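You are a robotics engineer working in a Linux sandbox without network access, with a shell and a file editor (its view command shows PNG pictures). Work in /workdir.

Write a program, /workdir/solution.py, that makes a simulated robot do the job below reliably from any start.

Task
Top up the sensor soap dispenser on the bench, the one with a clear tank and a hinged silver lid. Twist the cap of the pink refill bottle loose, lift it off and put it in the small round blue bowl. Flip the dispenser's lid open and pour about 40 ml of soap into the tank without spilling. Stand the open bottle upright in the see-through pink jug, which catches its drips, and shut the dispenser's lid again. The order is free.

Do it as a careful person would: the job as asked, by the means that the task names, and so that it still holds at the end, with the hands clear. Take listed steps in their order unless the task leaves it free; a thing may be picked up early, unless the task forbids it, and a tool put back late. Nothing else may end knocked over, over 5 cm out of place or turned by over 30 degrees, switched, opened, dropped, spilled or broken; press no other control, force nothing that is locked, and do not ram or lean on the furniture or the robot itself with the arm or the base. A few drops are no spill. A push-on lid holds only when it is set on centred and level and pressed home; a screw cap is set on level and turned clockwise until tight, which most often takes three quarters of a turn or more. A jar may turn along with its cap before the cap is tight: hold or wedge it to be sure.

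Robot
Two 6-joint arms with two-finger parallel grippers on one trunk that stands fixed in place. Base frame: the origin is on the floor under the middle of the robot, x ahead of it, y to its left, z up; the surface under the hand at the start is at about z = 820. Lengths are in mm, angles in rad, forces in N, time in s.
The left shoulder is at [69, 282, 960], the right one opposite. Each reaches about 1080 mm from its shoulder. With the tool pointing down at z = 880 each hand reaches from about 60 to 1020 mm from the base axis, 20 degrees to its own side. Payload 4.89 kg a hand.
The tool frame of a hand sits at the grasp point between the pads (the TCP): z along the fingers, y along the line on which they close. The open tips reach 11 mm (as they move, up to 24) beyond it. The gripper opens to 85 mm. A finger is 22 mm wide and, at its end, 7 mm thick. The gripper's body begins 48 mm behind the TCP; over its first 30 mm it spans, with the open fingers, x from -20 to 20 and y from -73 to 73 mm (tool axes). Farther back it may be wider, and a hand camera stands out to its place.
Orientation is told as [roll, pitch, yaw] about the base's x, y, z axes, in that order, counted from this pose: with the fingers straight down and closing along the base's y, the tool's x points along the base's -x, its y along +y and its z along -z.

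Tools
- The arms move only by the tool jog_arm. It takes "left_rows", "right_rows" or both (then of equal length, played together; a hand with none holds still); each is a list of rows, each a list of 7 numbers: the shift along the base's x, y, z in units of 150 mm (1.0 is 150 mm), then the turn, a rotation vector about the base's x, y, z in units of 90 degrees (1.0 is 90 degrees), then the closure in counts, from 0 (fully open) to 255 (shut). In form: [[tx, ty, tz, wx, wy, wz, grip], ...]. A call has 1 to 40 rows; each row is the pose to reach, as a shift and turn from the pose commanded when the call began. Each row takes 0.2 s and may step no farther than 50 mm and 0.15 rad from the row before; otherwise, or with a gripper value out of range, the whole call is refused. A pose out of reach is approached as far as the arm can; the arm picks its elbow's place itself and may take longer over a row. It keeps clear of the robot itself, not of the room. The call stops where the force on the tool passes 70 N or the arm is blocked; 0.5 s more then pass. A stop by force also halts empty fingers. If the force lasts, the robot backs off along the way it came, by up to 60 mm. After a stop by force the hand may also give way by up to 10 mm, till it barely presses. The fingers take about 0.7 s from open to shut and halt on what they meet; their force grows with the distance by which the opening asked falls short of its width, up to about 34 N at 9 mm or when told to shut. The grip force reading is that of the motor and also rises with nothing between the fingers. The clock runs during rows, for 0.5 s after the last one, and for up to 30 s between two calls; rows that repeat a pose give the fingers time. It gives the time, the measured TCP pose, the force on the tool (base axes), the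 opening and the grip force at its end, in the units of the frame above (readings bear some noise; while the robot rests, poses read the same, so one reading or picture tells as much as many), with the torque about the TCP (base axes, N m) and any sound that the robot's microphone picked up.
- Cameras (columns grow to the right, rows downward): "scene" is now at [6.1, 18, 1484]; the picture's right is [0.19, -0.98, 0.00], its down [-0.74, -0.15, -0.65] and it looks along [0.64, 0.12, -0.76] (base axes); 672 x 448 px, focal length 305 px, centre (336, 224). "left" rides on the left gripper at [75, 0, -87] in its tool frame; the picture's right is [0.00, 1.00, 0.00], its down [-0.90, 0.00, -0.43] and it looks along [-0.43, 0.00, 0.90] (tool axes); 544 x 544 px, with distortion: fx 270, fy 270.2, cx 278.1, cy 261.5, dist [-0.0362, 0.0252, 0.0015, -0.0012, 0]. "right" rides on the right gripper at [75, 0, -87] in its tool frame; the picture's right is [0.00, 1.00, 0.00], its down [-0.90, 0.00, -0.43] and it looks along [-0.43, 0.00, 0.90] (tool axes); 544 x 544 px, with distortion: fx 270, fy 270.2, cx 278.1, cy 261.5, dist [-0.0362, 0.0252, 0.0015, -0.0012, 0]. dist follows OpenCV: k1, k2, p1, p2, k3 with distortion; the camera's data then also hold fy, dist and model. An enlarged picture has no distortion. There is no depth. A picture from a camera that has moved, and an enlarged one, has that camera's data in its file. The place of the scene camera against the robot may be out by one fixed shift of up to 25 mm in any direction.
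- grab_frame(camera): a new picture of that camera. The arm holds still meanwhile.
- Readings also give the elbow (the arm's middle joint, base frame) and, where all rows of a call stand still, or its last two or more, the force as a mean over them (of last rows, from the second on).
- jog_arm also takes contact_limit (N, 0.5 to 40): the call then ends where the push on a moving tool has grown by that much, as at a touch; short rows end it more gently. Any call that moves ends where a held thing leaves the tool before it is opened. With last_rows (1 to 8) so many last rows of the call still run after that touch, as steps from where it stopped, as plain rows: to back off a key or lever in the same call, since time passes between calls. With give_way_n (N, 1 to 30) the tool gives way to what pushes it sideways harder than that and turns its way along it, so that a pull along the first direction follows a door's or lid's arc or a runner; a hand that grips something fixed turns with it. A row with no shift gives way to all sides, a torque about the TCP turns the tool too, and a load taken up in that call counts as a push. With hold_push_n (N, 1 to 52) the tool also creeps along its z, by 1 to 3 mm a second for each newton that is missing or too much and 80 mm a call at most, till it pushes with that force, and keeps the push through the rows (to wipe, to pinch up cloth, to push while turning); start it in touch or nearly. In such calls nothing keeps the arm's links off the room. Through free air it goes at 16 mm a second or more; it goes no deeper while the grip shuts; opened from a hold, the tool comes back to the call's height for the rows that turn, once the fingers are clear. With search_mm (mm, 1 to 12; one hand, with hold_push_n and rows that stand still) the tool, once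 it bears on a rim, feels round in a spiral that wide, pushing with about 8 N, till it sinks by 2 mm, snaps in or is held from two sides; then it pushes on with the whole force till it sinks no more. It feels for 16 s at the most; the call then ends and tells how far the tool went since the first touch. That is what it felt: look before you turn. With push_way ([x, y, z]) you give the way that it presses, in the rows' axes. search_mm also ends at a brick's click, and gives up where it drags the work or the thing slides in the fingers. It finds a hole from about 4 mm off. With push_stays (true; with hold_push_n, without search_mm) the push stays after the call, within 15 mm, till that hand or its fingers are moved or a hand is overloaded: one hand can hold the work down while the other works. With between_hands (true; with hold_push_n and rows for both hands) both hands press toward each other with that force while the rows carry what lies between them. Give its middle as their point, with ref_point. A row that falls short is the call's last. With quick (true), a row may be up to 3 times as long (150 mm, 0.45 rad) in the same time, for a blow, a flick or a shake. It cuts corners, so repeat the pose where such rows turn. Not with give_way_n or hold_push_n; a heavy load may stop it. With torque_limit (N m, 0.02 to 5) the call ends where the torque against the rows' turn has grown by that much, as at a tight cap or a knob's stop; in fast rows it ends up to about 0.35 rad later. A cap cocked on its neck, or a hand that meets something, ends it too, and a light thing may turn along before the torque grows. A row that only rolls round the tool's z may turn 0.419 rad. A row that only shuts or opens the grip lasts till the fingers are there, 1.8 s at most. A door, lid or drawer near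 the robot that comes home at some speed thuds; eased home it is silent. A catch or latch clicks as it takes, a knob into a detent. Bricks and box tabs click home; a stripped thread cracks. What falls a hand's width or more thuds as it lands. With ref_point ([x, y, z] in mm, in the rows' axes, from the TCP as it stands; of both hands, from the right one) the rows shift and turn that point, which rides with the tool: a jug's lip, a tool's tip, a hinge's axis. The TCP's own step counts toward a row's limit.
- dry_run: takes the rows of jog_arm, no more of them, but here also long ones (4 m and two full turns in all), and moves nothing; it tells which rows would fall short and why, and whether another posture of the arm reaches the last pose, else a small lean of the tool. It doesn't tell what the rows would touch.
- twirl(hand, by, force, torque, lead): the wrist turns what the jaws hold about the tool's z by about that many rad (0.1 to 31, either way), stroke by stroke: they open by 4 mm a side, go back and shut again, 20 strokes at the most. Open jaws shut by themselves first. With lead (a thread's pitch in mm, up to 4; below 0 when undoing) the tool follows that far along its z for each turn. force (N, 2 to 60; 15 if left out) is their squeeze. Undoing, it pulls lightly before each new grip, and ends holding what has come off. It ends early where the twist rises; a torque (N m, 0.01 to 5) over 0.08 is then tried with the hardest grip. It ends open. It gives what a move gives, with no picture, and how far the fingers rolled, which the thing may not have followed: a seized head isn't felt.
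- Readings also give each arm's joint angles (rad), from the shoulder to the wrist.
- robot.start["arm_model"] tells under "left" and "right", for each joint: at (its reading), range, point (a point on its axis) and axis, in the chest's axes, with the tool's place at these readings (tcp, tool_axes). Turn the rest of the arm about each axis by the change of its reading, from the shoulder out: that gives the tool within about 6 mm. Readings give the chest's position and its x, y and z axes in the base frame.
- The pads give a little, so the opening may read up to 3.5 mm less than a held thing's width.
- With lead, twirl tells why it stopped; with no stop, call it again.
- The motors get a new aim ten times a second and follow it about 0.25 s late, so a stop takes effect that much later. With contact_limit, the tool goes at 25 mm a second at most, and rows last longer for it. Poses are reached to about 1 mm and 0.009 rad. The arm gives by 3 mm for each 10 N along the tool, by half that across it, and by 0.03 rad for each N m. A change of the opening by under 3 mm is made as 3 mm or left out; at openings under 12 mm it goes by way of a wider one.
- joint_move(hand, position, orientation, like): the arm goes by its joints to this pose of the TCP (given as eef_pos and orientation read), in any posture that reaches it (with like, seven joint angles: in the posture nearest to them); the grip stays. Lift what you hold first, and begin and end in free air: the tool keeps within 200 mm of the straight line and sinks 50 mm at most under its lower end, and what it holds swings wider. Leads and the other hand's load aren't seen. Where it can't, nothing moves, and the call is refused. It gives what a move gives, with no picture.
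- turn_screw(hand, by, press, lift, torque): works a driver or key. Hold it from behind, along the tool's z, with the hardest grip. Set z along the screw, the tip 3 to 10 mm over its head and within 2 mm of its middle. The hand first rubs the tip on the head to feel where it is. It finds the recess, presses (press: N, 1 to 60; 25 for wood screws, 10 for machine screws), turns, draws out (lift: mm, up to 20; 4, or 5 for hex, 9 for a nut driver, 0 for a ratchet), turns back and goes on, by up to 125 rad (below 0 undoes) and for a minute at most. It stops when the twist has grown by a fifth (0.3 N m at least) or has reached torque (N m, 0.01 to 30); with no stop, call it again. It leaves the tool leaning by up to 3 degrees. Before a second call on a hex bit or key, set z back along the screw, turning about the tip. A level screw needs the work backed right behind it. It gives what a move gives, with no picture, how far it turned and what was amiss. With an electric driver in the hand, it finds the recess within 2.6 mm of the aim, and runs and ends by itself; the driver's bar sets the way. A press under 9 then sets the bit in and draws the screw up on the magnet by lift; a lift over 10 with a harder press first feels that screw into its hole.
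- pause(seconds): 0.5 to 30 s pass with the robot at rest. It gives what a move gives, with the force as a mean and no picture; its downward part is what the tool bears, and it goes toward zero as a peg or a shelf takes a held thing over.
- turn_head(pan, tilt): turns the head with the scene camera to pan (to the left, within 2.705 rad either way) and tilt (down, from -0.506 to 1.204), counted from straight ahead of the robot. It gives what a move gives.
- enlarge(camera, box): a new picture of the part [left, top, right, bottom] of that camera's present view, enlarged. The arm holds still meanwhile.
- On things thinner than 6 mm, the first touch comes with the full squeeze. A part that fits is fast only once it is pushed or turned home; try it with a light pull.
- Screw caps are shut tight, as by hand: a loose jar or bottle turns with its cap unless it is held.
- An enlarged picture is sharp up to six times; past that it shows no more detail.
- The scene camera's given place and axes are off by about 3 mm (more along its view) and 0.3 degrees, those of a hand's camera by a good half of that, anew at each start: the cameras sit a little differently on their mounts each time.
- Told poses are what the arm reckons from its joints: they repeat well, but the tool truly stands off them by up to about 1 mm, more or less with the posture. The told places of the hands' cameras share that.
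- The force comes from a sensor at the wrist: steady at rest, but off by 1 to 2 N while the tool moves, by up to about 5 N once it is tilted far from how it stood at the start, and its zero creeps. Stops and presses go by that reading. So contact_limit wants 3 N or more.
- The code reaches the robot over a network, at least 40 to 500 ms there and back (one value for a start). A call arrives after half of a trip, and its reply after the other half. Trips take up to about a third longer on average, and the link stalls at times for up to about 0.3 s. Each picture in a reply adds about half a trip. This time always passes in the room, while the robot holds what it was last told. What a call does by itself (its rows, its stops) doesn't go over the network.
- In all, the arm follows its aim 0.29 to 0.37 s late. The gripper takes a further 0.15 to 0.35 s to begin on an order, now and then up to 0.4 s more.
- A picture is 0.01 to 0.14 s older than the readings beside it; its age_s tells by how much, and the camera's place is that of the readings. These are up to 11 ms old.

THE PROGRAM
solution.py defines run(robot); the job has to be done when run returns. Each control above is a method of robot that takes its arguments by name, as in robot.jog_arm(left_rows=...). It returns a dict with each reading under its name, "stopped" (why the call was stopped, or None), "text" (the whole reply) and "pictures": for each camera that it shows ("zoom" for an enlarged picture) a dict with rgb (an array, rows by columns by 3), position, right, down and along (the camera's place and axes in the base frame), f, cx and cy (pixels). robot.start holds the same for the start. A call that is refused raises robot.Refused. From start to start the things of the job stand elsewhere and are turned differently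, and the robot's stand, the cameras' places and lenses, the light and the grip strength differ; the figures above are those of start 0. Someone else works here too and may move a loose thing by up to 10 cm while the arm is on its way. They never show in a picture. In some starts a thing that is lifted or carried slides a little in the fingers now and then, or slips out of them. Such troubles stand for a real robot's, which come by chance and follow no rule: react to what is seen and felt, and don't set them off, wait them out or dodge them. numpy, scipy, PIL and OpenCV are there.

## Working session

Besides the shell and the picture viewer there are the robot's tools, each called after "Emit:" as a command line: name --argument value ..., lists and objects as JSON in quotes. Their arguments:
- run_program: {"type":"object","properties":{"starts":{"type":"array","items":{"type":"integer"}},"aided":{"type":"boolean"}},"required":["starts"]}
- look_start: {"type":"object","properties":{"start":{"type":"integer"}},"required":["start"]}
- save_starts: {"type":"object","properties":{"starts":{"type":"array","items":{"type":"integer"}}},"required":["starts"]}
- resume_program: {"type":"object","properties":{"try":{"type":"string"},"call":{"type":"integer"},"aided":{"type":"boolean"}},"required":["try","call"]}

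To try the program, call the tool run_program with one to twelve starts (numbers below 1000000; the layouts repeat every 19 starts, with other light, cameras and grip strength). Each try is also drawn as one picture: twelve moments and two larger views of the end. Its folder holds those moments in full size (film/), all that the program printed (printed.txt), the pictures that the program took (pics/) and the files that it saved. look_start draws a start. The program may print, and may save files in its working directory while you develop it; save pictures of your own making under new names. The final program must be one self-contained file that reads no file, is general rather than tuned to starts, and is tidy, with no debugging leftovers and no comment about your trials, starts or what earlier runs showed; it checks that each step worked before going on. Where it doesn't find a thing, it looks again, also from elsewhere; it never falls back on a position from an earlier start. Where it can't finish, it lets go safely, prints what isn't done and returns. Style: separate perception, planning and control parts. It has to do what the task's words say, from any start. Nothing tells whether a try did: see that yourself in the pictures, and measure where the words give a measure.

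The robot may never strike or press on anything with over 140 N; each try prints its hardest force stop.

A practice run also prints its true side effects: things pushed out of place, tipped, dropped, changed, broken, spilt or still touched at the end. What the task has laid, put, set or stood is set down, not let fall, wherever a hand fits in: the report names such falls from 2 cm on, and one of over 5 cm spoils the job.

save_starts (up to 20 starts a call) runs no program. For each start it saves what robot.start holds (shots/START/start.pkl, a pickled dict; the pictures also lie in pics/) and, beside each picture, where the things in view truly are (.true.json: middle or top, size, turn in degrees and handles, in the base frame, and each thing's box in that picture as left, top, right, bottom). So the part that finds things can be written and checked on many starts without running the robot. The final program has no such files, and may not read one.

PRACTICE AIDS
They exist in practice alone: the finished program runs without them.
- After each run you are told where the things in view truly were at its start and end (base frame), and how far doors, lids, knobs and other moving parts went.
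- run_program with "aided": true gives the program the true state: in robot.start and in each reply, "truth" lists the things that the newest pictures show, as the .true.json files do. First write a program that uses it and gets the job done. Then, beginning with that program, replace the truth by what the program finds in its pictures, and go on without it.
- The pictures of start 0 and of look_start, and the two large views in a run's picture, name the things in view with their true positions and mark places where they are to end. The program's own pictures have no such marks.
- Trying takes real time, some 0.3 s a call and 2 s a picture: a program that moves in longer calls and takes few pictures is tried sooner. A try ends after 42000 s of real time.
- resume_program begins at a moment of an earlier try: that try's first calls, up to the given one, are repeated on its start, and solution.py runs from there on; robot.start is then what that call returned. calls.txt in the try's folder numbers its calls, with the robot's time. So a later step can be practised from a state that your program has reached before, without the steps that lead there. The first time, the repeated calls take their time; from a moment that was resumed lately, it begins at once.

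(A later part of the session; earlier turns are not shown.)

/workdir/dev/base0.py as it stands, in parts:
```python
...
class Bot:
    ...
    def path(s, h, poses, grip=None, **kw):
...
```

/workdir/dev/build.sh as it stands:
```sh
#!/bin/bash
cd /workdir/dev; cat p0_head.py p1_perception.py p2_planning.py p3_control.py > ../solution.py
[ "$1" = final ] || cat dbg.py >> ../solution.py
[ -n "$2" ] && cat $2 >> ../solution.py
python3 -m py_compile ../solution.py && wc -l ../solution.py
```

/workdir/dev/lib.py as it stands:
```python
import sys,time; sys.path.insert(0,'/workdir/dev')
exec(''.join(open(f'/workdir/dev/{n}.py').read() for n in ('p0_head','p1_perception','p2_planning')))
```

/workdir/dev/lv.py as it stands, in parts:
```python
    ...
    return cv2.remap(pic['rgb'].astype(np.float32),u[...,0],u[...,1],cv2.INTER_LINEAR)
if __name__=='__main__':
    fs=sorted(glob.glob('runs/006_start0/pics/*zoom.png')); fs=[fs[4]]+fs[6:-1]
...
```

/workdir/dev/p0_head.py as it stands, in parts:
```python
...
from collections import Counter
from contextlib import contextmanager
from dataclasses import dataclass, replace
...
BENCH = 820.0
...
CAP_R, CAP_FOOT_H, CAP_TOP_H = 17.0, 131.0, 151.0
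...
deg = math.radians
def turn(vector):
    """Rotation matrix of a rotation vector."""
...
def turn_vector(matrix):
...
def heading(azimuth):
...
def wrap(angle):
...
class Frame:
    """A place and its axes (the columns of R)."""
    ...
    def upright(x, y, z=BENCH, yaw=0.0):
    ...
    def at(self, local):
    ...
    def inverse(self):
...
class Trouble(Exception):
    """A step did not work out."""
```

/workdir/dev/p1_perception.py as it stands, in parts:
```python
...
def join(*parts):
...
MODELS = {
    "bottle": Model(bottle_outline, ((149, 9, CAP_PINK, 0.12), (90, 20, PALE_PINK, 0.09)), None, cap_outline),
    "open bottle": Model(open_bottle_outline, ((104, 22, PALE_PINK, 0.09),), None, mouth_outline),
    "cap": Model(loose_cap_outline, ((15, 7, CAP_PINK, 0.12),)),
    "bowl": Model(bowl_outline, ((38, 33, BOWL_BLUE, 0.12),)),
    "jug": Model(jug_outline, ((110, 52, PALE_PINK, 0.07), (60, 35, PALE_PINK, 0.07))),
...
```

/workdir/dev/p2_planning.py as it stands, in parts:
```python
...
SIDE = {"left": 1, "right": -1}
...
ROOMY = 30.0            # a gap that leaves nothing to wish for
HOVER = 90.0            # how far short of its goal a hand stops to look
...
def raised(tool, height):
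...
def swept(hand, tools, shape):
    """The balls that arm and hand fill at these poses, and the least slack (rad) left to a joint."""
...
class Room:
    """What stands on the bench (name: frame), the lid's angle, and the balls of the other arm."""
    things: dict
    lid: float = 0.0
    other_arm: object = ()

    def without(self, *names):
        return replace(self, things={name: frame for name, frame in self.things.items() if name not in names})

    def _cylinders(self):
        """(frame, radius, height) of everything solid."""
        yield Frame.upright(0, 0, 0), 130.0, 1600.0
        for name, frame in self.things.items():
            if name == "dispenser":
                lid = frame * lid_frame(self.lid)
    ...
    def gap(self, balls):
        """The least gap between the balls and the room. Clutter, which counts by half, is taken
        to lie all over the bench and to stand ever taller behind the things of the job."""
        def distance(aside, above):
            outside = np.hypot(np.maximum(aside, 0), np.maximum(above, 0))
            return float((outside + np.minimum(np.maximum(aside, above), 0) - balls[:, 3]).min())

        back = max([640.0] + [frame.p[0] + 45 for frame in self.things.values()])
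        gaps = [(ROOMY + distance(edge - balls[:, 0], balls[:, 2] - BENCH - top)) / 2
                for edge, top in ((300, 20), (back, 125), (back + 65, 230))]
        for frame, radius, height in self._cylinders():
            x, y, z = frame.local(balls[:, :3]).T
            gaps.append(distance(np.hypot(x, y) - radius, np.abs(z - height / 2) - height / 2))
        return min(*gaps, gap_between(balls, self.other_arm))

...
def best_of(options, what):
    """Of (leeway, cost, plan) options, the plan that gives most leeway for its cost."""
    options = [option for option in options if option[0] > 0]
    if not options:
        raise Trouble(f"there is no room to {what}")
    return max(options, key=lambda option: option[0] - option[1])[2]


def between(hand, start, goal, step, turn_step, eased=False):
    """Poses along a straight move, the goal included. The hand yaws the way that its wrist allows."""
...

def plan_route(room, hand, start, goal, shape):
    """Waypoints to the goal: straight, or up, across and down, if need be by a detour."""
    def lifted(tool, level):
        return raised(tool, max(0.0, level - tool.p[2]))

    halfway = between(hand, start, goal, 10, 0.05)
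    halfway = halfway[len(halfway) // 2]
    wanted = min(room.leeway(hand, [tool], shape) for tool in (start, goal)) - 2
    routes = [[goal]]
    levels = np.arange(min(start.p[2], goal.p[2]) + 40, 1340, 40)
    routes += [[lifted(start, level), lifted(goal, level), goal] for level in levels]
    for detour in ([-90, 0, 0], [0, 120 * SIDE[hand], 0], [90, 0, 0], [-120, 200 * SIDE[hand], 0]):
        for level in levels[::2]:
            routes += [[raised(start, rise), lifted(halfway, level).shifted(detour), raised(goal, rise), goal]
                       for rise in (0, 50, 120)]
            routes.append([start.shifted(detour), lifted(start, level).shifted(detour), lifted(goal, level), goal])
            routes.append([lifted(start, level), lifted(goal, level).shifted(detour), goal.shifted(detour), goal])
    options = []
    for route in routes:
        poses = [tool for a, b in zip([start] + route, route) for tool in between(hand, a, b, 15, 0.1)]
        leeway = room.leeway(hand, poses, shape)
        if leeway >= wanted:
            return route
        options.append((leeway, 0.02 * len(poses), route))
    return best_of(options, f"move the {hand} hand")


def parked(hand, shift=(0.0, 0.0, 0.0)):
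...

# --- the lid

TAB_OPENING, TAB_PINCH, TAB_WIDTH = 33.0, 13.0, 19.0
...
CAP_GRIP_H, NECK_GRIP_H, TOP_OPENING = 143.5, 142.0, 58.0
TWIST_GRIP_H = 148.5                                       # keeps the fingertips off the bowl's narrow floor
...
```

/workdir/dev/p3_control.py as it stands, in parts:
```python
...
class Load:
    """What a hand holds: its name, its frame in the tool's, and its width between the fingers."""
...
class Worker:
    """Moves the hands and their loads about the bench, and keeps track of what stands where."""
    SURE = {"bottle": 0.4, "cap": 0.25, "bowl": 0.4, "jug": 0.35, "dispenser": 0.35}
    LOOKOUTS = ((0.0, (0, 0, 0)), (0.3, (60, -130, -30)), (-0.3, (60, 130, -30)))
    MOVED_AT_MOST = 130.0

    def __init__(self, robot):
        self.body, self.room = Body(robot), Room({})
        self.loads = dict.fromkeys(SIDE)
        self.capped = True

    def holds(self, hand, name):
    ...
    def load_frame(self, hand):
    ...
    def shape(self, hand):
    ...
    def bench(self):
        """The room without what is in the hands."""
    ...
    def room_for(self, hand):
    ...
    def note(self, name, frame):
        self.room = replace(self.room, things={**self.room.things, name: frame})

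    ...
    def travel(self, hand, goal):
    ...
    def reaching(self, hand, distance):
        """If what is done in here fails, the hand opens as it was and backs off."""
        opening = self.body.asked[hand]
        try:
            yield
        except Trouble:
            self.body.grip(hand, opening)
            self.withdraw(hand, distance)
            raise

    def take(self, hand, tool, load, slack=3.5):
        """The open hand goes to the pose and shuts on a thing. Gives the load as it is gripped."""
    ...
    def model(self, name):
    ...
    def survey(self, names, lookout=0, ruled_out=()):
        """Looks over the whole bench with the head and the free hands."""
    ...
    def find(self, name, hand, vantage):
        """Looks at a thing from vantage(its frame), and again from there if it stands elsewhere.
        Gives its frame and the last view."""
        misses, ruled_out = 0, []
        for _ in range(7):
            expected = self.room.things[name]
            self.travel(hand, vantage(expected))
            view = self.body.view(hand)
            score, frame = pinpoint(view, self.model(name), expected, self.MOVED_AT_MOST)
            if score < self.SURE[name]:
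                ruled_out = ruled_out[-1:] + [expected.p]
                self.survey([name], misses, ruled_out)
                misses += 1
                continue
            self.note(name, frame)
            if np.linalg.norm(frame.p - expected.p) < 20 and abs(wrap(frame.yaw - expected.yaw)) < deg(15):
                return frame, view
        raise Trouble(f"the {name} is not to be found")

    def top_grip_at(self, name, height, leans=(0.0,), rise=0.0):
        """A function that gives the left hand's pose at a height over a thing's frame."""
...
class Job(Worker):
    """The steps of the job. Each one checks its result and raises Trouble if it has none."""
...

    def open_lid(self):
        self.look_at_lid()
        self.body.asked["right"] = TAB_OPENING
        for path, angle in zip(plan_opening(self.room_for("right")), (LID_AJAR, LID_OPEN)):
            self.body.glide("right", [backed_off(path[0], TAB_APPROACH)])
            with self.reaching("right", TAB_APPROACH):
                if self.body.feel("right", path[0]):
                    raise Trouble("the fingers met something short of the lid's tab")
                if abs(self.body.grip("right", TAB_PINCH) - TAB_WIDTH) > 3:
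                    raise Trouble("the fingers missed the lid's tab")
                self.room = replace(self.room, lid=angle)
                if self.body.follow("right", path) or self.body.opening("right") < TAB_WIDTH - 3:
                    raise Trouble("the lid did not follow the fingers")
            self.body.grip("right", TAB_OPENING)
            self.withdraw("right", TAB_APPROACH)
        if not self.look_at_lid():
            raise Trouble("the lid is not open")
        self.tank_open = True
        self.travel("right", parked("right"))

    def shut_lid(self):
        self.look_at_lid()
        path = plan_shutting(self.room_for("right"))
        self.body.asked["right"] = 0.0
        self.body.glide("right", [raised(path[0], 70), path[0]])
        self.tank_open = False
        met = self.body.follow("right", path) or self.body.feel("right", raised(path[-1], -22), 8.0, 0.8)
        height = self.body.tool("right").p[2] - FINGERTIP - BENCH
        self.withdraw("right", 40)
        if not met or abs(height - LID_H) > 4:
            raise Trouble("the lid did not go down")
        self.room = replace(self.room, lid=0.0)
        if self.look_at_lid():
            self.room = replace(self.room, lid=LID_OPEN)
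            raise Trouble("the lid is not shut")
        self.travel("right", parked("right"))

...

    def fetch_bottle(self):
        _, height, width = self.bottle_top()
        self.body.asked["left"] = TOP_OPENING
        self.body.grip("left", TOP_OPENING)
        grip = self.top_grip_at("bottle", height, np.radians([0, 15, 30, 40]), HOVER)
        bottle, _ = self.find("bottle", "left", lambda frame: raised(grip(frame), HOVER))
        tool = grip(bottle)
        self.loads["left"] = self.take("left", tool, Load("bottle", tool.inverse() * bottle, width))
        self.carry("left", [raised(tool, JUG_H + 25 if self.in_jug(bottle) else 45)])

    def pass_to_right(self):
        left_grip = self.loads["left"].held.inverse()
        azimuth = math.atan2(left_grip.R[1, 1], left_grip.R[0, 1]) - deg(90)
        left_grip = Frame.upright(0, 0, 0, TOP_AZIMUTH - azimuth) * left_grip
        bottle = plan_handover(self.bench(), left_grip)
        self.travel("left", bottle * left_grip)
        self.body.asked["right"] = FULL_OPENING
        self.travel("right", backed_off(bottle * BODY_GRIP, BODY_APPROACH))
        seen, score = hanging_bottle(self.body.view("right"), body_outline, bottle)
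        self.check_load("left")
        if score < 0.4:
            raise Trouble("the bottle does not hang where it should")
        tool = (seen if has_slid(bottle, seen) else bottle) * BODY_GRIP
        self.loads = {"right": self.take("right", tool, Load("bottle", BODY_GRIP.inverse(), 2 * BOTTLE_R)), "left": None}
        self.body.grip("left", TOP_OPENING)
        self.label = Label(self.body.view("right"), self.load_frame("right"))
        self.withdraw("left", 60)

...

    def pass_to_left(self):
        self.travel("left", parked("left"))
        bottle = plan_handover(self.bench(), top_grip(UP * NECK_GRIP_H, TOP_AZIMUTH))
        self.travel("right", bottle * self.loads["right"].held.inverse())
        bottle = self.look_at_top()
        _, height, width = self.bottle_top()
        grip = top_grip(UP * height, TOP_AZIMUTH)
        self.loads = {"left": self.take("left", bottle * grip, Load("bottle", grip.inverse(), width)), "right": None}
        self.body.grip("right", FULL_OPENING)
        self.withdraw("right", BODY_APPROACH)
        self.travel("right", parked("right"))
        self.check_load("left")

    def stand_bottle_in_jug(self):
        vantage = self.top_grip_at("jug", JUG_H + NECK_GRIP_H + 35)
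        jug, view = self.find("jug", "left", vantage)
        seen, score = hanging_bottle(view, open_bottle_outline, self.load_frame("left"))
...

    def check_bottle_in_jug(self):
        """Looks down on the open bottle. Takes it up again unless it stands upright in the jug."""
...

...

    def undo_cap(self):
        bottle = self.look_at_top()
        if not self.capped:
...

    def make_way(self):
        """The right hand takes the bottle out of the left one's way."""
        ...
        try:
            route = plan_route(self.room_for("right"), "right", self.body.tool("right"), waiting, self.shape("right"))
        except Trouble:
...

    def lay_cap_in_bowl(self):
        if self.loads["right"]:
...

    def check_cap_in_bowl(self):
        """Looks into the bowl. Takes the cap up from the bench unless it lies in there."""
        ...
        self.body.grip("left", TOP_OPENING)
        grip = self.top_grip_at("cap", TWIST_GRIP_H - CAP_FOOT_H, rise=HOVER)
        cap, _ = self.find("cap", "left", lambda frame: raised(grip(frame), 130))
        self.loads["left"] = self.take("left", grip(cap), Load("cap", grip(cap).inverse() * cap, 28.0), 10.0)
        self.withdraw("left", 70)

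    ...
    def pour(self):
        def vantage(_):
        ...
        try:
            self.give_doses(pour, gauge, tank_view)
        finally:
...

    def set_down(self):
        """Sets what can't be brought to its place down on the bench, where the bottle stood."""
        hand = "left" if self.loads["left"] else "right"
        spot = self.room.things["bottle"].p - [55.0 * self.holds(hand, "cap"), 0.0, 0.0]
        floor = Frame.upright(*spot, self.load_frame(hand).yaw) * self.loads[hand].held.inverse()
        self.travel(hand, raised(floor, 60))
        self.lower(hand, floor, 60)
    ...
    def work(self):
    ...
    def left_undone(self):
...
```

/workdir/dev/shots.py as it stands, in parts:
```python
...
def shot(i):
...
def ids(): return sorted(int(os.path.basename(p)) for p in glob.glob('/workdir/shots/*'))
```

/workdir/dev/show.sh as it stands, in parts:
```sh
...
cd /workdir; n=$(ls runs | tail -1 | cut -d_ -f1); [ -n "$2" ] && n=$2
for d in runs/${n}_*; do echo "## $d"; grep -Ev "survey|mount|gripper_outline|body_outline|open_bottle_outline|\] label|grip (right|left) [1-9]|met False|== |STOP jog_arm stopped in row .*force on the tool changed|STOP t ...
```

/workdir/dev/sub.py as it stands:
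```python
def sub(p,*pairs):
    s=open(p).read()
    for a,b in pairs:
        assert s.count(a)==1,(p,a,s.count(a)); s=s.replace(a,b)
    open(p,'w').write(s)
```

```bash
cd /workdir/dev && python3 - <<'E'
from sub import sub
sub('p3_control.py',('''        self.body.asked["left"] = TOP_OPENING
        self.body.grip("left", TOP_OPENING)
''','''        self.body.grip("left", TOP_OPENING)
'''))
E
cat > mock.py <<'E'
"""kinematic mock: python3 mock.py N_displaced [layouts]"""
import sys,time,io,contextlib; sys.path.insert(0,'/workdir/dev')
exec(''.join(open(f'/workdir/dev/{n}.py').read() for n in ('p0_head','p1_perception','p2_planning','p3_control')))
from shots import shot
def caller(): 
    f=sys._getframe(2); n=[]
    while f: n.append(f.f_code.co_name); f=f.f_back
    return n
class W: pass
class Rob:
    class Refused(Exception): pass
    def __init__(s,start):
        s.start=start
class MBody(Body):
    def __init__(s,robot):
        super().__init__(robot); s.t={h:Body.tool(s,h) for h in SIDE}; s.o=dict(s.asked)
    def tool(s,h): return s.t[h]
    def opening(s,h): return s.o[h]
    def call(s,c,**k): return {'stopped':'it has come off'}
    def view(s,c): return None
    def close_view(s,*a): return None
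    def follow(s,h,tools,**lim):
        prev=s.t[h]
        for t in tools:
            if np.linalg.norm(t.p-prev.p)>50 or np.linalg.norm(turn_vector(t.R@prev.R.T))>0.15: W.notes.append(f'BIGROW {caller()[:4]}')
            prev=t
        W.rows+=len(tools)+4
        if s.asked[h]>TAB_PINCH or not(W.job.loads[h] or 'open_lid' in caller()): s.o[h]=s.asked[h]
        balls,slack=swept(h,tools,W.job.shape(h)); c=[n for n in caller() if n in STEPS][-1:]+[n for n in caller() if n in('travel','make_way')][:1]
        if slack<-0.02: W.notes.append(f'slack {slack:.2f} {h} {c}')
        if len(c)>1:
            g=W.job.room_for(h).gap(balls)
            if g<3: W.notes.append(f'gap {g:.0f} {h} {c}')
        if 'give_doses' in caller() and 'carry' not in caller() and W.job.load_frame('right') is not None and (tools[2]*W.job.loads['right'].held).tilt>W.onset: W.ml+=3
        s.t[h]=tools[-1]
    def feel(s,h,goal,*a):
        c=caller()
        if 'lower' in c[:1]: s.follow(h,between(h,s.t[h],raised(goal,14),4,.05)); return True
        if 'shut_lid' in c[:1]: s.follow(h,between(h,s.t[h],raised(goal,11.5),4,.05)); return True
        s.follow(h,between(h,s.t[h],goal,4,.05)); return False
    def grip(s,h,o):
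        c=caller(); s.asked[h]=o
        s.o[h]=19.8 if o==TAB_PINCH else sys._getframe(1).f_locals['load'].width if o==0 and c[0]=='take' else o
        return s.o[h]
STEPS=('survey','open_lid','fetch_bottle','pass_to_right','undo_cap','lay_cap_in_bowl','check_cap_in_bowl','pour','pass_to_left','stand_bottle_in_jug','check_bottle_in_jug','shut_lid','set_down')
Body=MBody
def key(m): return [k for k,v in MODELS.items() if v is m][0].replace('open ','')
def where(n): return W.job.room.things[n] if n=='cap' or (n=='bottle' and not W.job.capped) else W.th[n]
def candidates(v,m,*a): return [(1,where(key(m)))]
def pinpoint(v,m,e,r): return 1,where(key(m))
def soap_in_sight(v,d): return float(W.job.room.lid>0)
def hanging_bottle(v,o,b): return b,1
def cap_on_bottle(*a): return True
def cap_in_bowl(*a): return 'nocap' not in W.inject or W.inject.remove('nocap')
def fit_outline(v,o,f,*a): return f,1
class Label:
    def __init__(s,*a): pass
    def locate(s,v,k): return (k*Frame(np.array([W.rng.normal()*3,0,-4.]),turn([0,W.rng.normal()*.07,0])) if W.rng.random()<.04 else k),1
class Gauge:
    def __init__(s,*a): s.a=W.ml
    def read(s,v): return W.ml-s.a,1
    def tank_in_place(s,v): return True
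def trial(i,seed,inject=(),fail=()):
    s,T=shot(i); W.rng=rng=np.random.default_rng(seed+100*i); W.notes=[]; W.ml=0; W.rows=0; W.onset=deg(rng.uniform(68,90)); W.inject=list(inject)
    th={n:Frame.upright(*T[n]) for n in ('bottle','bowl','jug')}; th['dispenser']=Frame.upright(*T['dispenser'],BENCH,T['yaw']); moved=''
    if seed:
        n=list(th)[seed%4]; R={'bottle':30,'bowl':42,'jug':75,'dispenser':62}
        cen=lambda k,f: f.at([30,0,0]) if k=='dispenser' else f.p
        for _ in range(100):
            f=Frame.upright(*(th[n].p+heading(rng.uniform(0,7))*rng.uniform(40,100))[:2],BENCH,th[n].yaw+(rng.normal()*.3 if n=='dispenser' else 0))
            if all(np.linalg.norm(cen(n,f)-cen(k,g))>R[n]+R[k]+15 for k,g in th.items() if k!=n) and min(g.p[0] for g in th.values())-30<f.p[0]<max(g.p[0] for g in th.values())+40: break
        th[n]=f; moved=f'{n}->{f.p[:2].astype(int)}'
    W.th=th; W.job=job=Job(Rob(s)); t=time.time(); out=io.StringIO()
    for name in fail:
        def bad(): raise Trouble('injected')
        bad.__name__=name; setattr(job,name,bad)
    with contextlib.redirect_stdout(out): job.work()
    txt=sorted(set(out.getvalue().strip().split('\n'))-{''})
    if txt or W.notes or job.left_undone() or fail: print(i,seed,moved,txt,sorted(set(W.notes)),job.left_undone(),[h for h in SIDE if job.loads[h]] or '',flush=True)
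    return W.rows*.2,time.time()-t
if __name__=='__main__':
    a,b=int(sys.argv[1]),int(sys.argv[2])
    r=np.array([trial(i,k) for k in range(a,b) for i in ([int(x) for x in sys.argv[3:]] or range(19))]); print(len(r),'trials; motion s, cpu s',r.mean(0).round(),r.max(0).round())
E
export OMP_NUM_THREADS=1; (python3 mock.py 0 3 > /tmp/m1 2>&1 &  python3 mock.py 3 6 > /tmp/m2 2>&1; wait); cut -c1-260 /tmp/m1 /tmp/m2 | head -50
```

```text
Traceback (most recent call last):
  File "/workdir/dev/mock.py", line 83, in <module>
    r=np.array([trial(i,k) for k in range(a,b) for i in ([int(x) for x in sys.argv[3:]] or range(19))]); print(len(r),'trials; motion s, cpu s',r.mean(0).round(),r.max(0).round())
                ~~~~~^^^^^
  File "/workdir/dev/mock.py", line 73, in trial
    W.th=th; W.job=job=Job(Rob(s)); t=time.time(); out=io.StringIO()
                       ~~~^^^^^^^^
  File "<string>", line 1124, in __init__
  File "<string>", line 993, in __init__
  File "/workdir/dev/mock.py", line 16, in __init__
    super().__init__(robot); s.t={h:Body.tool(s,h) for h in SIDE}; s.o=dict(s.asked)
                                    ~~~~~~~~~^^^^^
  File "/workdir/dev/mock.py", line 17, in tool
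    def tool(s,h): return s.t[h]
                          ^^^
AttributeError: 'MBody' object has no attribute 't'
Traceback (most recent call last):
  File "/workdir/dev/mock.py", line 83, in <module>
    r=np.array([trial(i,k) for k in range(a,b) for i in ([int(x) for x in sys.argv[3:]] or range(19))]); print(len(r),'trials; motion s, cpu s',r.mean(0).round(),r.max(0).round())
                ~~~~~^^^^^
  File "/workdir/dev/mock.py", line 73, in trial
    W.th=th; W.job=job=Job(Rob(s)); t=time.time(); out=io.StringIO()
                       ~~~^^^^^^^^
  File "<string>", line 1124, in __init__
  File "<string>", line 993, in __init__
  File "/workdir/dev/mock.py", line 16, in __init__
    super().__init__(robot); s.t={h:Body.tool(s,h) for h in SIDE}; s.o=dict(s.asked)
                                    ~~~~~~~~~^^^^^
  File "/workdir/dev/mock.py", line 17, in tool
    def tool(s,h): return s.t[h]
                          ^^^
AttributeError: 'MBody' object has no attribute 't'
```

```bash
cd /workdir/dev && sed -i 's/s.t={h:Body.tool(s,h)/s.t={h:super(MBody,s).tool(h)/' mock.py; export OMP_NUM_THREADS=1; (timeout 560 python3 mock.py 0 3 > /tmp/m1 2>&1 &  timeout 560 python3 mock.py 3 6 > /tmp/m2 2>&1; wait); cut -c1-260 /tmp/m1 /tmp/m2 | head -50
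```

```text
Traceback (most recent call last):
  File "/workdir/dev/mock.py", line 83, in <module>
    r=np.array([trial(i,k) for k in range(a,b) for i in ([int(x) for x in sys.argv[3:]] or range(19))]); print(len(r),'trials; motion s, cpu s',r.mean(0).round(),r.max(0).round())
                ~~~~~^^^^^
  File "/workdir/dev/mock.py", line 65, in trial
    th={n:Frame.upright(*T[n]) for n in ('bottle','bowl','jug')}; th['dispenser']=Frame.upright(*T['dispenser'],BENCH,T['yaw']); moved=''
                         ~^^^
KeyError: 'jug'
Traceback (most recent call last):
  File "/workdir/dev/mock.py", line 83, in <module>
    r=np.array([trial(i,k) for k in range(a,b) for i in ([int(x) for x in sys.argv[3:]] or range(19))]); print(len(r),'trials; motion s, cpu s',r.mean(0).round(),r.max(0).round())
                ~~~~~^^^^^
  File "/workdir/dev/mock.py", line 65, in trial
    th={n:Frame.upright(*T[n]) for n in ('bottle','bowl','jug')}; th['dispenser']=Frame.upright(*T['dispenser'],BENCH,T['yaw']); moved=''
                         ~^^^
KeyError: 'jug'
```

```bash
cd /workdir/dev && python3 - <<'E'
from shots import *
for i in ids():
    s,T=shot(i); print(i,{k:(np.round(v).astype(int).tolist() if k not in('yaw','jugyaw') else round(np.degrees(v))) for k,v in T.items() if k!='jugyaw'})
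E
python3 - <<'E'
import sys; sys.path.insert(0,'/workdir/dev')
from sub import sub
sub('/workdir/dev/mock.py',("    th={n:Frame","    T.setdefault('jug',T['bottle']*[1,0]+[-60,470])\n    th={n:Frame"))
E
export OMP_NUM_THREADS=1; (timeout 560 python3 mock.py 0 3 > /tmp/m1 2>&1 &  timeout 560 python3 mock.py 3 6 > /tmp/m2 2>&1; wait); cut -c1-260 /tmp/m1 /tmp/m2 | head -50
```

```text
0 {'bottle': [613, 84], 'bowl': [421, 194], 'jug': [445, 428], 'dispenser': [526, -51], 'yaw': -79}
1 {'bottle': [614, -4], 'bowl': [530, 173], 'jug': [573, 383], 'dispenser': [515, -292], 'yaw': -81}
2 {'bottle': [557, -51], 'bowl': [530, 48], 'jug': [462, 310], 'dispenser': [504, -146], 'yaw': -91}
3 {'bottle': [457, 84], 'bowl': [475, 288], 'jug': [525, 489], 'dispenser': [558, -228], 'yaw': -99}
4 {'bottle': [508, -131], 'bowl': [444, 65], 'dispenser': [561, -459], 'yaw': 106}
5 {'bottle': [462, 30], 'bowl': [537, 184], 'jug': [484, 338], 'dispenser': [460, -113], 'yaw': -150}
6 {'bottle': [435, -121], 'bowl': [441, 194], 'jug': [503, 417], 'dispenser': [472, -340], 'yaw': 161}
7 {'bottle': [512, -187], 'bowl': [378, -91], 'jug': [424, 447], 'dispenser': [405, -358], 'yaw': 104}
8 {'bottle': [667, 121], 'bowl': [504, 27], 'dispenser': [522, -356], 'yaw': 58}
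9 {'bottle': [573, 26], 'bowl': [473, 197], 'jug': [583, 381], 'dispenser': [605, -132], 'yaw': -169}
10 {'bottle': [562, 21], 'bowl': [368, -55], 'jug': [403, 316], 'dispenser': [493, -137], 'yaw': -79}
11 {'bottle': [619, 15], 'bowl': [439, 116], 'jug': [500, 394], 'dispenser': [578, -427], 'yaw': -169}
12 {'bottle': [424, 120], 'bowl': [567, 97], 'jug': [511, 306], 'dispenser': [559, -320], 'yaw': 153}
13 {'bottle': [651, 284], 'bowl': [509, 80], 'jug': [553, 460], 'dispenser': [490, -348], 'yaw': 75}
14 {'bottle': [538, 67], 'bowl': [370, 48], 'jug': [439, 314], 'dispenser': [445, -119], 'yaw': -47}
15 {'bottle': [582, -49], 'bowl': [497, 120], 'jug': [528, 288], 'dispenser': [452, -242], 'yaw': -16}
16 {'bottle': [621, -11], 'bowl': [569, 92], 'jug': [578, 223], 'dispenser': [522, -431], 'yaw': 13}
17 {'bottle': [382, -37], 'bowl': [370, 166], 'jug': [476, 504], 'dispenser': [456, -234], 'yaw': -102}
18 {'bottle': [626, -197], 'bowl': [542, -34], 'jug': [606, 297], 'dispenser': [561, -406], 'yaw': -176}
8 0  [] ["gap -5 left ['pass_to_right', 'travel']"] [] 
10 0  [] ["gap 1 right ['lay_cap_in_bowl', 'make_way']"] [] 
13 0  [] ["gap -5 left ['pass_to_right', 'travel']"] [] 
8 1 bowl->[476  74] [] ["gap -6 left ['pass_to_right', 'travel']"] [] 
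13 1 bowl->[557  64] [] ["gap -4 left ['pass_to_right', 'travel']"] [] 
8 2 jug->[562 482] [] ["gap -11 left ['pass_to_right', 'travel']"] [] 
10 2 jug->[347 340] [] ["gap 1 right ['lay_cap_in_bowl', 'make_way']"] [] 
13 2 jug->[555 405] [] ["gap -5 left ['pass_to_right', 'travel']"] [] 
57 trials; motion s, cpu s [222.   2.] [242.   3.]
8 3 dispenser->[ 520 -408] [] ["gap -5 left ['pass_to_right', 'travel']"] [] 
13 3 dispenser->[ 516 -310] [] ["gap -5 left ['pass_to_right', 'travel']"] [] 
8 4 bottle->[680  23] [] ["gap -12 left ['pass_to_right', 'travel']"] [] 
10 4 bottle->[591  59] [] ["gap 1 right ['lay_cap_in_bowl', 'make_way']"] [] 
11 4 bottle->[651 -46] [] ["gap -5 left ['pass_to_right', 'travel']"] [] 
13 4 bottle->[676 217] [] ["gap -17 left ['pass_to_right', 'travel']"] [] 
16 4 bottle->[650 -70] [] ["gap -4 left ['pass_to_right', 'travel']"] [] 
8 5 bowl->[542  60] [] ["gap -5 left ['pass_to_right', 'travel']"] [] 
13 5 bowl->[564  68] [] ["gap -4 left ['pass_to_right', 'travel']"] [] 
57 trials; motion s, cpu s [222.   2.] [238.   3.]
```

```bash
cd /workdir/dev && python3 - <<'E'
from sub import sub
sub('p2_planning.py',
('''    """What stands on the bench (name: frame), the lid's angle, and the balls of the other arm."""
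    things: dict
    lid: float = 0.0
    other_arm: object = ()

''','''    """What stands on the bench (name: frame), the lid's angle, the balls of the other arm, and
    the x at which the bench's clutter begins."""
    things: dict
    lid: float = 0.0
    other_arm: object = ()
    back: float = 640.0

    def with_thing(self, name, frame):
        things = {**self.things, name: frame}
        return replace(self, things=things, back=max(Room.back, *(thing.p[0] + 45 for thing in things.values())))

'''),
('''        back = max([640.0] + [frame.p[0] + 45 for frame in self.things.values()])
''',''),
("((300, 20), (back, 125), (back + 65, 230))","((300, 20), (self.back, 125), (self.back + 65, 230))"),
('''        to lie all over the bench and to stand ever taller behind the things of the job."""''','''        to lie all over the bench and to stand ever taller toward its back."""'''),
('''def plan_route(room, hand, start, goal, shape):
    """Waypoints to the goal: straight, or up, across and down, if need be by a detour."""
''','''def plan_route(room, hand, start, goal, shape, least=0.0):
    """Waypoints to the goal: straight, or up, across and down, if need be by a detour. Only
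    near its ends may the route be as tight as they are."""
'''),
('''        leeway = room.leeway(hand, poses, shape)
        if leeway >= wanted:
            return route
        options.append((leeway, 0.02 * len(poses), route))
''','''        middle = [tool for tool in poses if min(np.linalg.norm(tool.p - end.p) for end in (start, goal)) > 90]
        leeway, clear = room.leeway(hand, poses, shape), room.leeway(hand, middle, shape) if middle else ROOMY
        if leeway >= wanted and clear >= ROOMY - 5:
            return route
        options.append((min(leeway - min(wanted, least), clear - least), 0.02 * len(poses) - clear, route))
'''))
sub('p3_control.py',
("self.room = replace(self.room, things={**self.room.things, name: frame})","self.room = self.room.with_thing(name, frame)"),
('''self.body.tool("right"), waiting, self.shape("right"))''','''self.body.tool("right"), waiting, self.shape("right"), 15.0)'''))
sub('mock.py',("if g<3:","if g<10:"))
E
export OMP_NUM_THREADS=1; (timeout 560 python3 mock.py 0 7 > /tmp/m1 2>&1 &  timeout 560 python3 mock.py 7 14 > /tmp/m2 2>&1; wait); cut -c1-200 /tmp/m1 /tmp/m2 | head -40; python3 - <<'E'
from mock import *
for f in STEPS[1:-1]: print(f,end=': '); trial(2,0,fail=[f])
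trial(2,0,fail=['pass_to_left','pour']); trial(2,0,inject=['nocap'])
E
```

```text
133 trials; motion s, cpu s [223.   2.] [242.   4.]
133 trials; motion s, cpu s [223.   2.] [245.   3.]
open_lid: 2 0  ['open_lid: injected'] [] ['the cap is not in the bowl', 'only 0 ml of soap are poured', 'the bottle does not stand in the jug'] 
fetch_bottle: 2 0  ['fetch_bottle: injected'] [] ['the cap is not in the bowl', 'only 0 ml of soap are poured', 'the bottle does not stand in the jug'] 
pass_to_right: 2 0  ['pass_to_right: injected'] [] ['the cap is not in the bowl', 'only 0 ml of soap are poured', 'the bottle does not stand in the jug'] 
undo_cap: 2 0  ['undo_cap: injected'] ["gap 7 left ['set_down', 'travel']"] ['the cap is not in the bowl', 'only 0 ml of soap are poured', 'the bottle does not stand in the jug'] 
lay_cap_in_bowl: 2 0  ['lay_cap_in_bowl: injected'] ["gap -17 left ['set_down', 'travel']", "gap -21 left ['set_down', 'travel']"] ['the cap is not in the bowl'] 
check_cap_in_bowl: 2 0  ['check_cap_in_bowl: injected'] [] ['the cap is not in the bowl'] 
pour: 2 0  ['pour: injected'] [] ['only 0 ml of soap are poured'] 
pass_to_left: 2 0  ['pass_to_left: injected', 'set_down: there is no room to move the right hand'] [] ['the bottle does not stand in the jug', 'the lid is not shut'] ['right']
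stand_bottle_in_jug: 2 0  ['stand_bottle_in_jug: injected'] ["gap 10 left ['set_down', 'travel']", "gap 9 left ['set_down', 'travel']"] ['the bottle does not stand in the jug'] 
check_bottle_in_jug: 2 0  ['check_bottle_in_jug: injected'] [] ['the bottle does not stand in the jug'] 
shut_lid: 2 0  ['shut_lid: injected'] [] ['the lid is not shut'] 
2 0  ['pass_to_left: injected', 'pour: injected', 'set_down: there is no room to move the right hand'] [] ['only 0 ml of soap are poured', 'the bottle does not stand in the jug', 'the lid is not shut'] ['right']
2 0  ['check_cap_in_bowl: there is no room to reach down'] [] [] 
```

```bash
cd /workdir/dev && python3 - <<'E'
from sub import sub
sub('p0_head.py',('''    """A step did not work out."""
''','''    """A step did not work out."""


class NoRoom(Trouble):
    """No way was found for a hand to do something."""
'''))
sub('p2_planning.py',('raise Trouble(f"there is no room','raise NoRoom(f"there is no room'),
('''# --- the lid
''','''def plan_set_down(room, hand, held, shape):
    """The tool's pose that stands a held thing on the freest spot among the things of the job."""
    places = np.array([frame.p for frame in room.things.values()])
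    options = []
    for x, y in itertools.product(*np.linspace(places.min(0), places.max(0), 8).T[:2]):
        free = min(np.linalg.norm(places - [x, y, BENCH], axis=1).min(), 160.0)
        for yaw in np.radians(np.arange(0, 360, 30)):
            tool = Frame.upright(x, y, BENCH, yaw) * held.inverse()
            options.append((room.leeway(hand, [raised(tool, 15), raised(tool, 60)], shape), -0.1 * free, tool))
    return best_of(options, "set it down")


# --- the lid
'''))
sub('p3_control.py',
('''            expected = self.room.things[name]
            self.travel(hand, vantage(expected))
            view = self.body.view(hand)
            score, frame = pinpoint(view, self.model(name), expected, self.MOVED_AT_MOST)
            if score < self.SURE[name]:
                ruled_out = ruled_out[-1:] + [expected.p]
                self.survey([name], misses, ruled_out)
                misses += 1
                continue
            self.note(name, frame)
            if np.linalg.norm(frame.p - expected.p) < 20 and abs(wrap(frame.yaw - expected.yaw)) < deg(15):
                return frame, view
''','''            expected = self.room.things[name]
            with suppress(NoRoom):
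                self.travel(hand, vantage(expected))
                view = self.body.view(hand)
                score, frame = pinpoint(view, self.model(name), expected, self.MOVED_AT_MOST)
                if score > self.SURE[name]:
                    self.note(name, frame)
                    if np.linalg.norm(frame.p - expected.p) < 20 and abs(wrap(frame.yaw - expected.yaw)) < deg(15):
                        return frame, view
                    continue
            ruled_out = ruled_out[-1:] + [expected.p]
            self.survey([name], misses, ruled_out)
            misses += 1
'''),
('"jug": 0.35, "dispenser": 0.35}','"jug": 0.35, "dispenser": 0.4}'),
('''        except Trouble:
            self.travel("left", parked("left"))''','''        except NoRoom:
            self.travel("left", parked("left"))'''),
('''        grip = self.top_grip_at("cap", TWIST_GRIP_H - CAP_FOOT_H, rise=HOVER)
        cap, _ = self.find("cap", "left", lambda frame: raised(grip(frame), 130))
        self.loads["left"] = self.take("left", grip(cap), Load("cap", grip(cap).inverse() * cap, 28.0), 10.0)
''','''        cap, _ = self.find("cap", "left", self.top_grip_at("cap", 170))
        tool = self.top_grip_at("cap", TWIST_GRIP_H - CAP_FOOT_H, rise=HOVER)(cap)
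        self.travel("left", raised(tool, HOVER))
        self.loads["left"] = self.take("left", tool, Load("cap", tool.inverse() * cap, 28.0), 10.0)
'''),
('''        """Sets what can't be brought to its place down on the bench, where the bottle stood."""
        hand = "left" if self.loads["left"] else "right"
        spot = self.room.things["bottle"].p - [55.0 * self.holds(hand, "cap"), 0.0, 0.0]
        floor = Frame.upright(*spot, self.load_frame(hand).yaw) * self.loads[hand].held.inverse()
''','''        """Sets what can't be brought to its place down on the bench."""
        hand = "left" if self.loads["left"] else "right"
        floor = plan_set_down(self.room_for(hand), hand, self.loads[hand].held, self.shape(hand))
'''))
sub('p0_head.py',("from contextlib import contextmanager","from contextlib import contextmanager, suppress"))
E
export OMP_NUM_THREADS=1; python3 - <<'E'
from mock import *
for i in (2,10,16):
  for f in ('undo_cap','lay_cap_in_bowl','pass_to_left','stand_bottle_in_jug'): print(f,end=': '); trial(i,0,fail=[f])
E
./build.sh dev
```

```text
undo_cap: 2 0  ['undo_cap: injected'] [] ['the cap is not in the bowl', 'only 0 ml of soap are poured', 'the bottle does not stand in the jug'] 
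lay_cap_in_bowl: 2 0  ['lay_cap_in_bowl: injected'] [] ['the cap is not in the bowl'] 
pass_to_left: 2 0  ['pass_to_left: injected', 'set_down: there is no room to move the right hand'] [] ['the bottle does not stand in the jug', 'the lid is not shut'] ['right']
stand_bottle_in_jug: 2 0  ['stand_bottle_in_jug: injected'] [] ['the bottle does not stand in the jug'] 
undo_cap: 10 0  ['undo_cap: injected'] [] ['the cap is not in the bowl', 'only 0 ml of soap are poured', 'the bottle does not stand in the jug'] 
lay_cap_in_bowl: 10 0  ['lay_cap_in_bowl: injected'] [] ['the cap is not in the bowl'] 
pass_to_left: 10 0  ['pass_to_left: injected', 'set_down: there is no room to move the right hand'] [] ['the bottle does not stand in the jug', 'the lid is not shut'] ['right']
stand_bottle_in_jug: 10 0  ['stand_bottle_in_jug: injected'] [] ['the bottle does not stand in the jug'] 
undo_cap: 16 0  ['undo_cap: injected'] [] ['the cap is not in the bowl', 'only 0 ml of soap are poured', 'the bottle does not stand in the jug'] 
lay_cap_in_bowl: 16 0  ['lay_cap_in_bowl: injected'] [] ['the cap is not in the bowl'] 
pass_to_left: 16 0  ['pass_to_left: injected', 'set_down: there is no room to move the right hand'] [] ['the bottle does not stand in the jug', 'the lid is not shut'] ['right']
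stand_bottle_in_jug: 16 0  ['stand_bottle_in_jug: injected'] [] ['the bottle does not stand in the jug'] 
1562 ../solution.py
```

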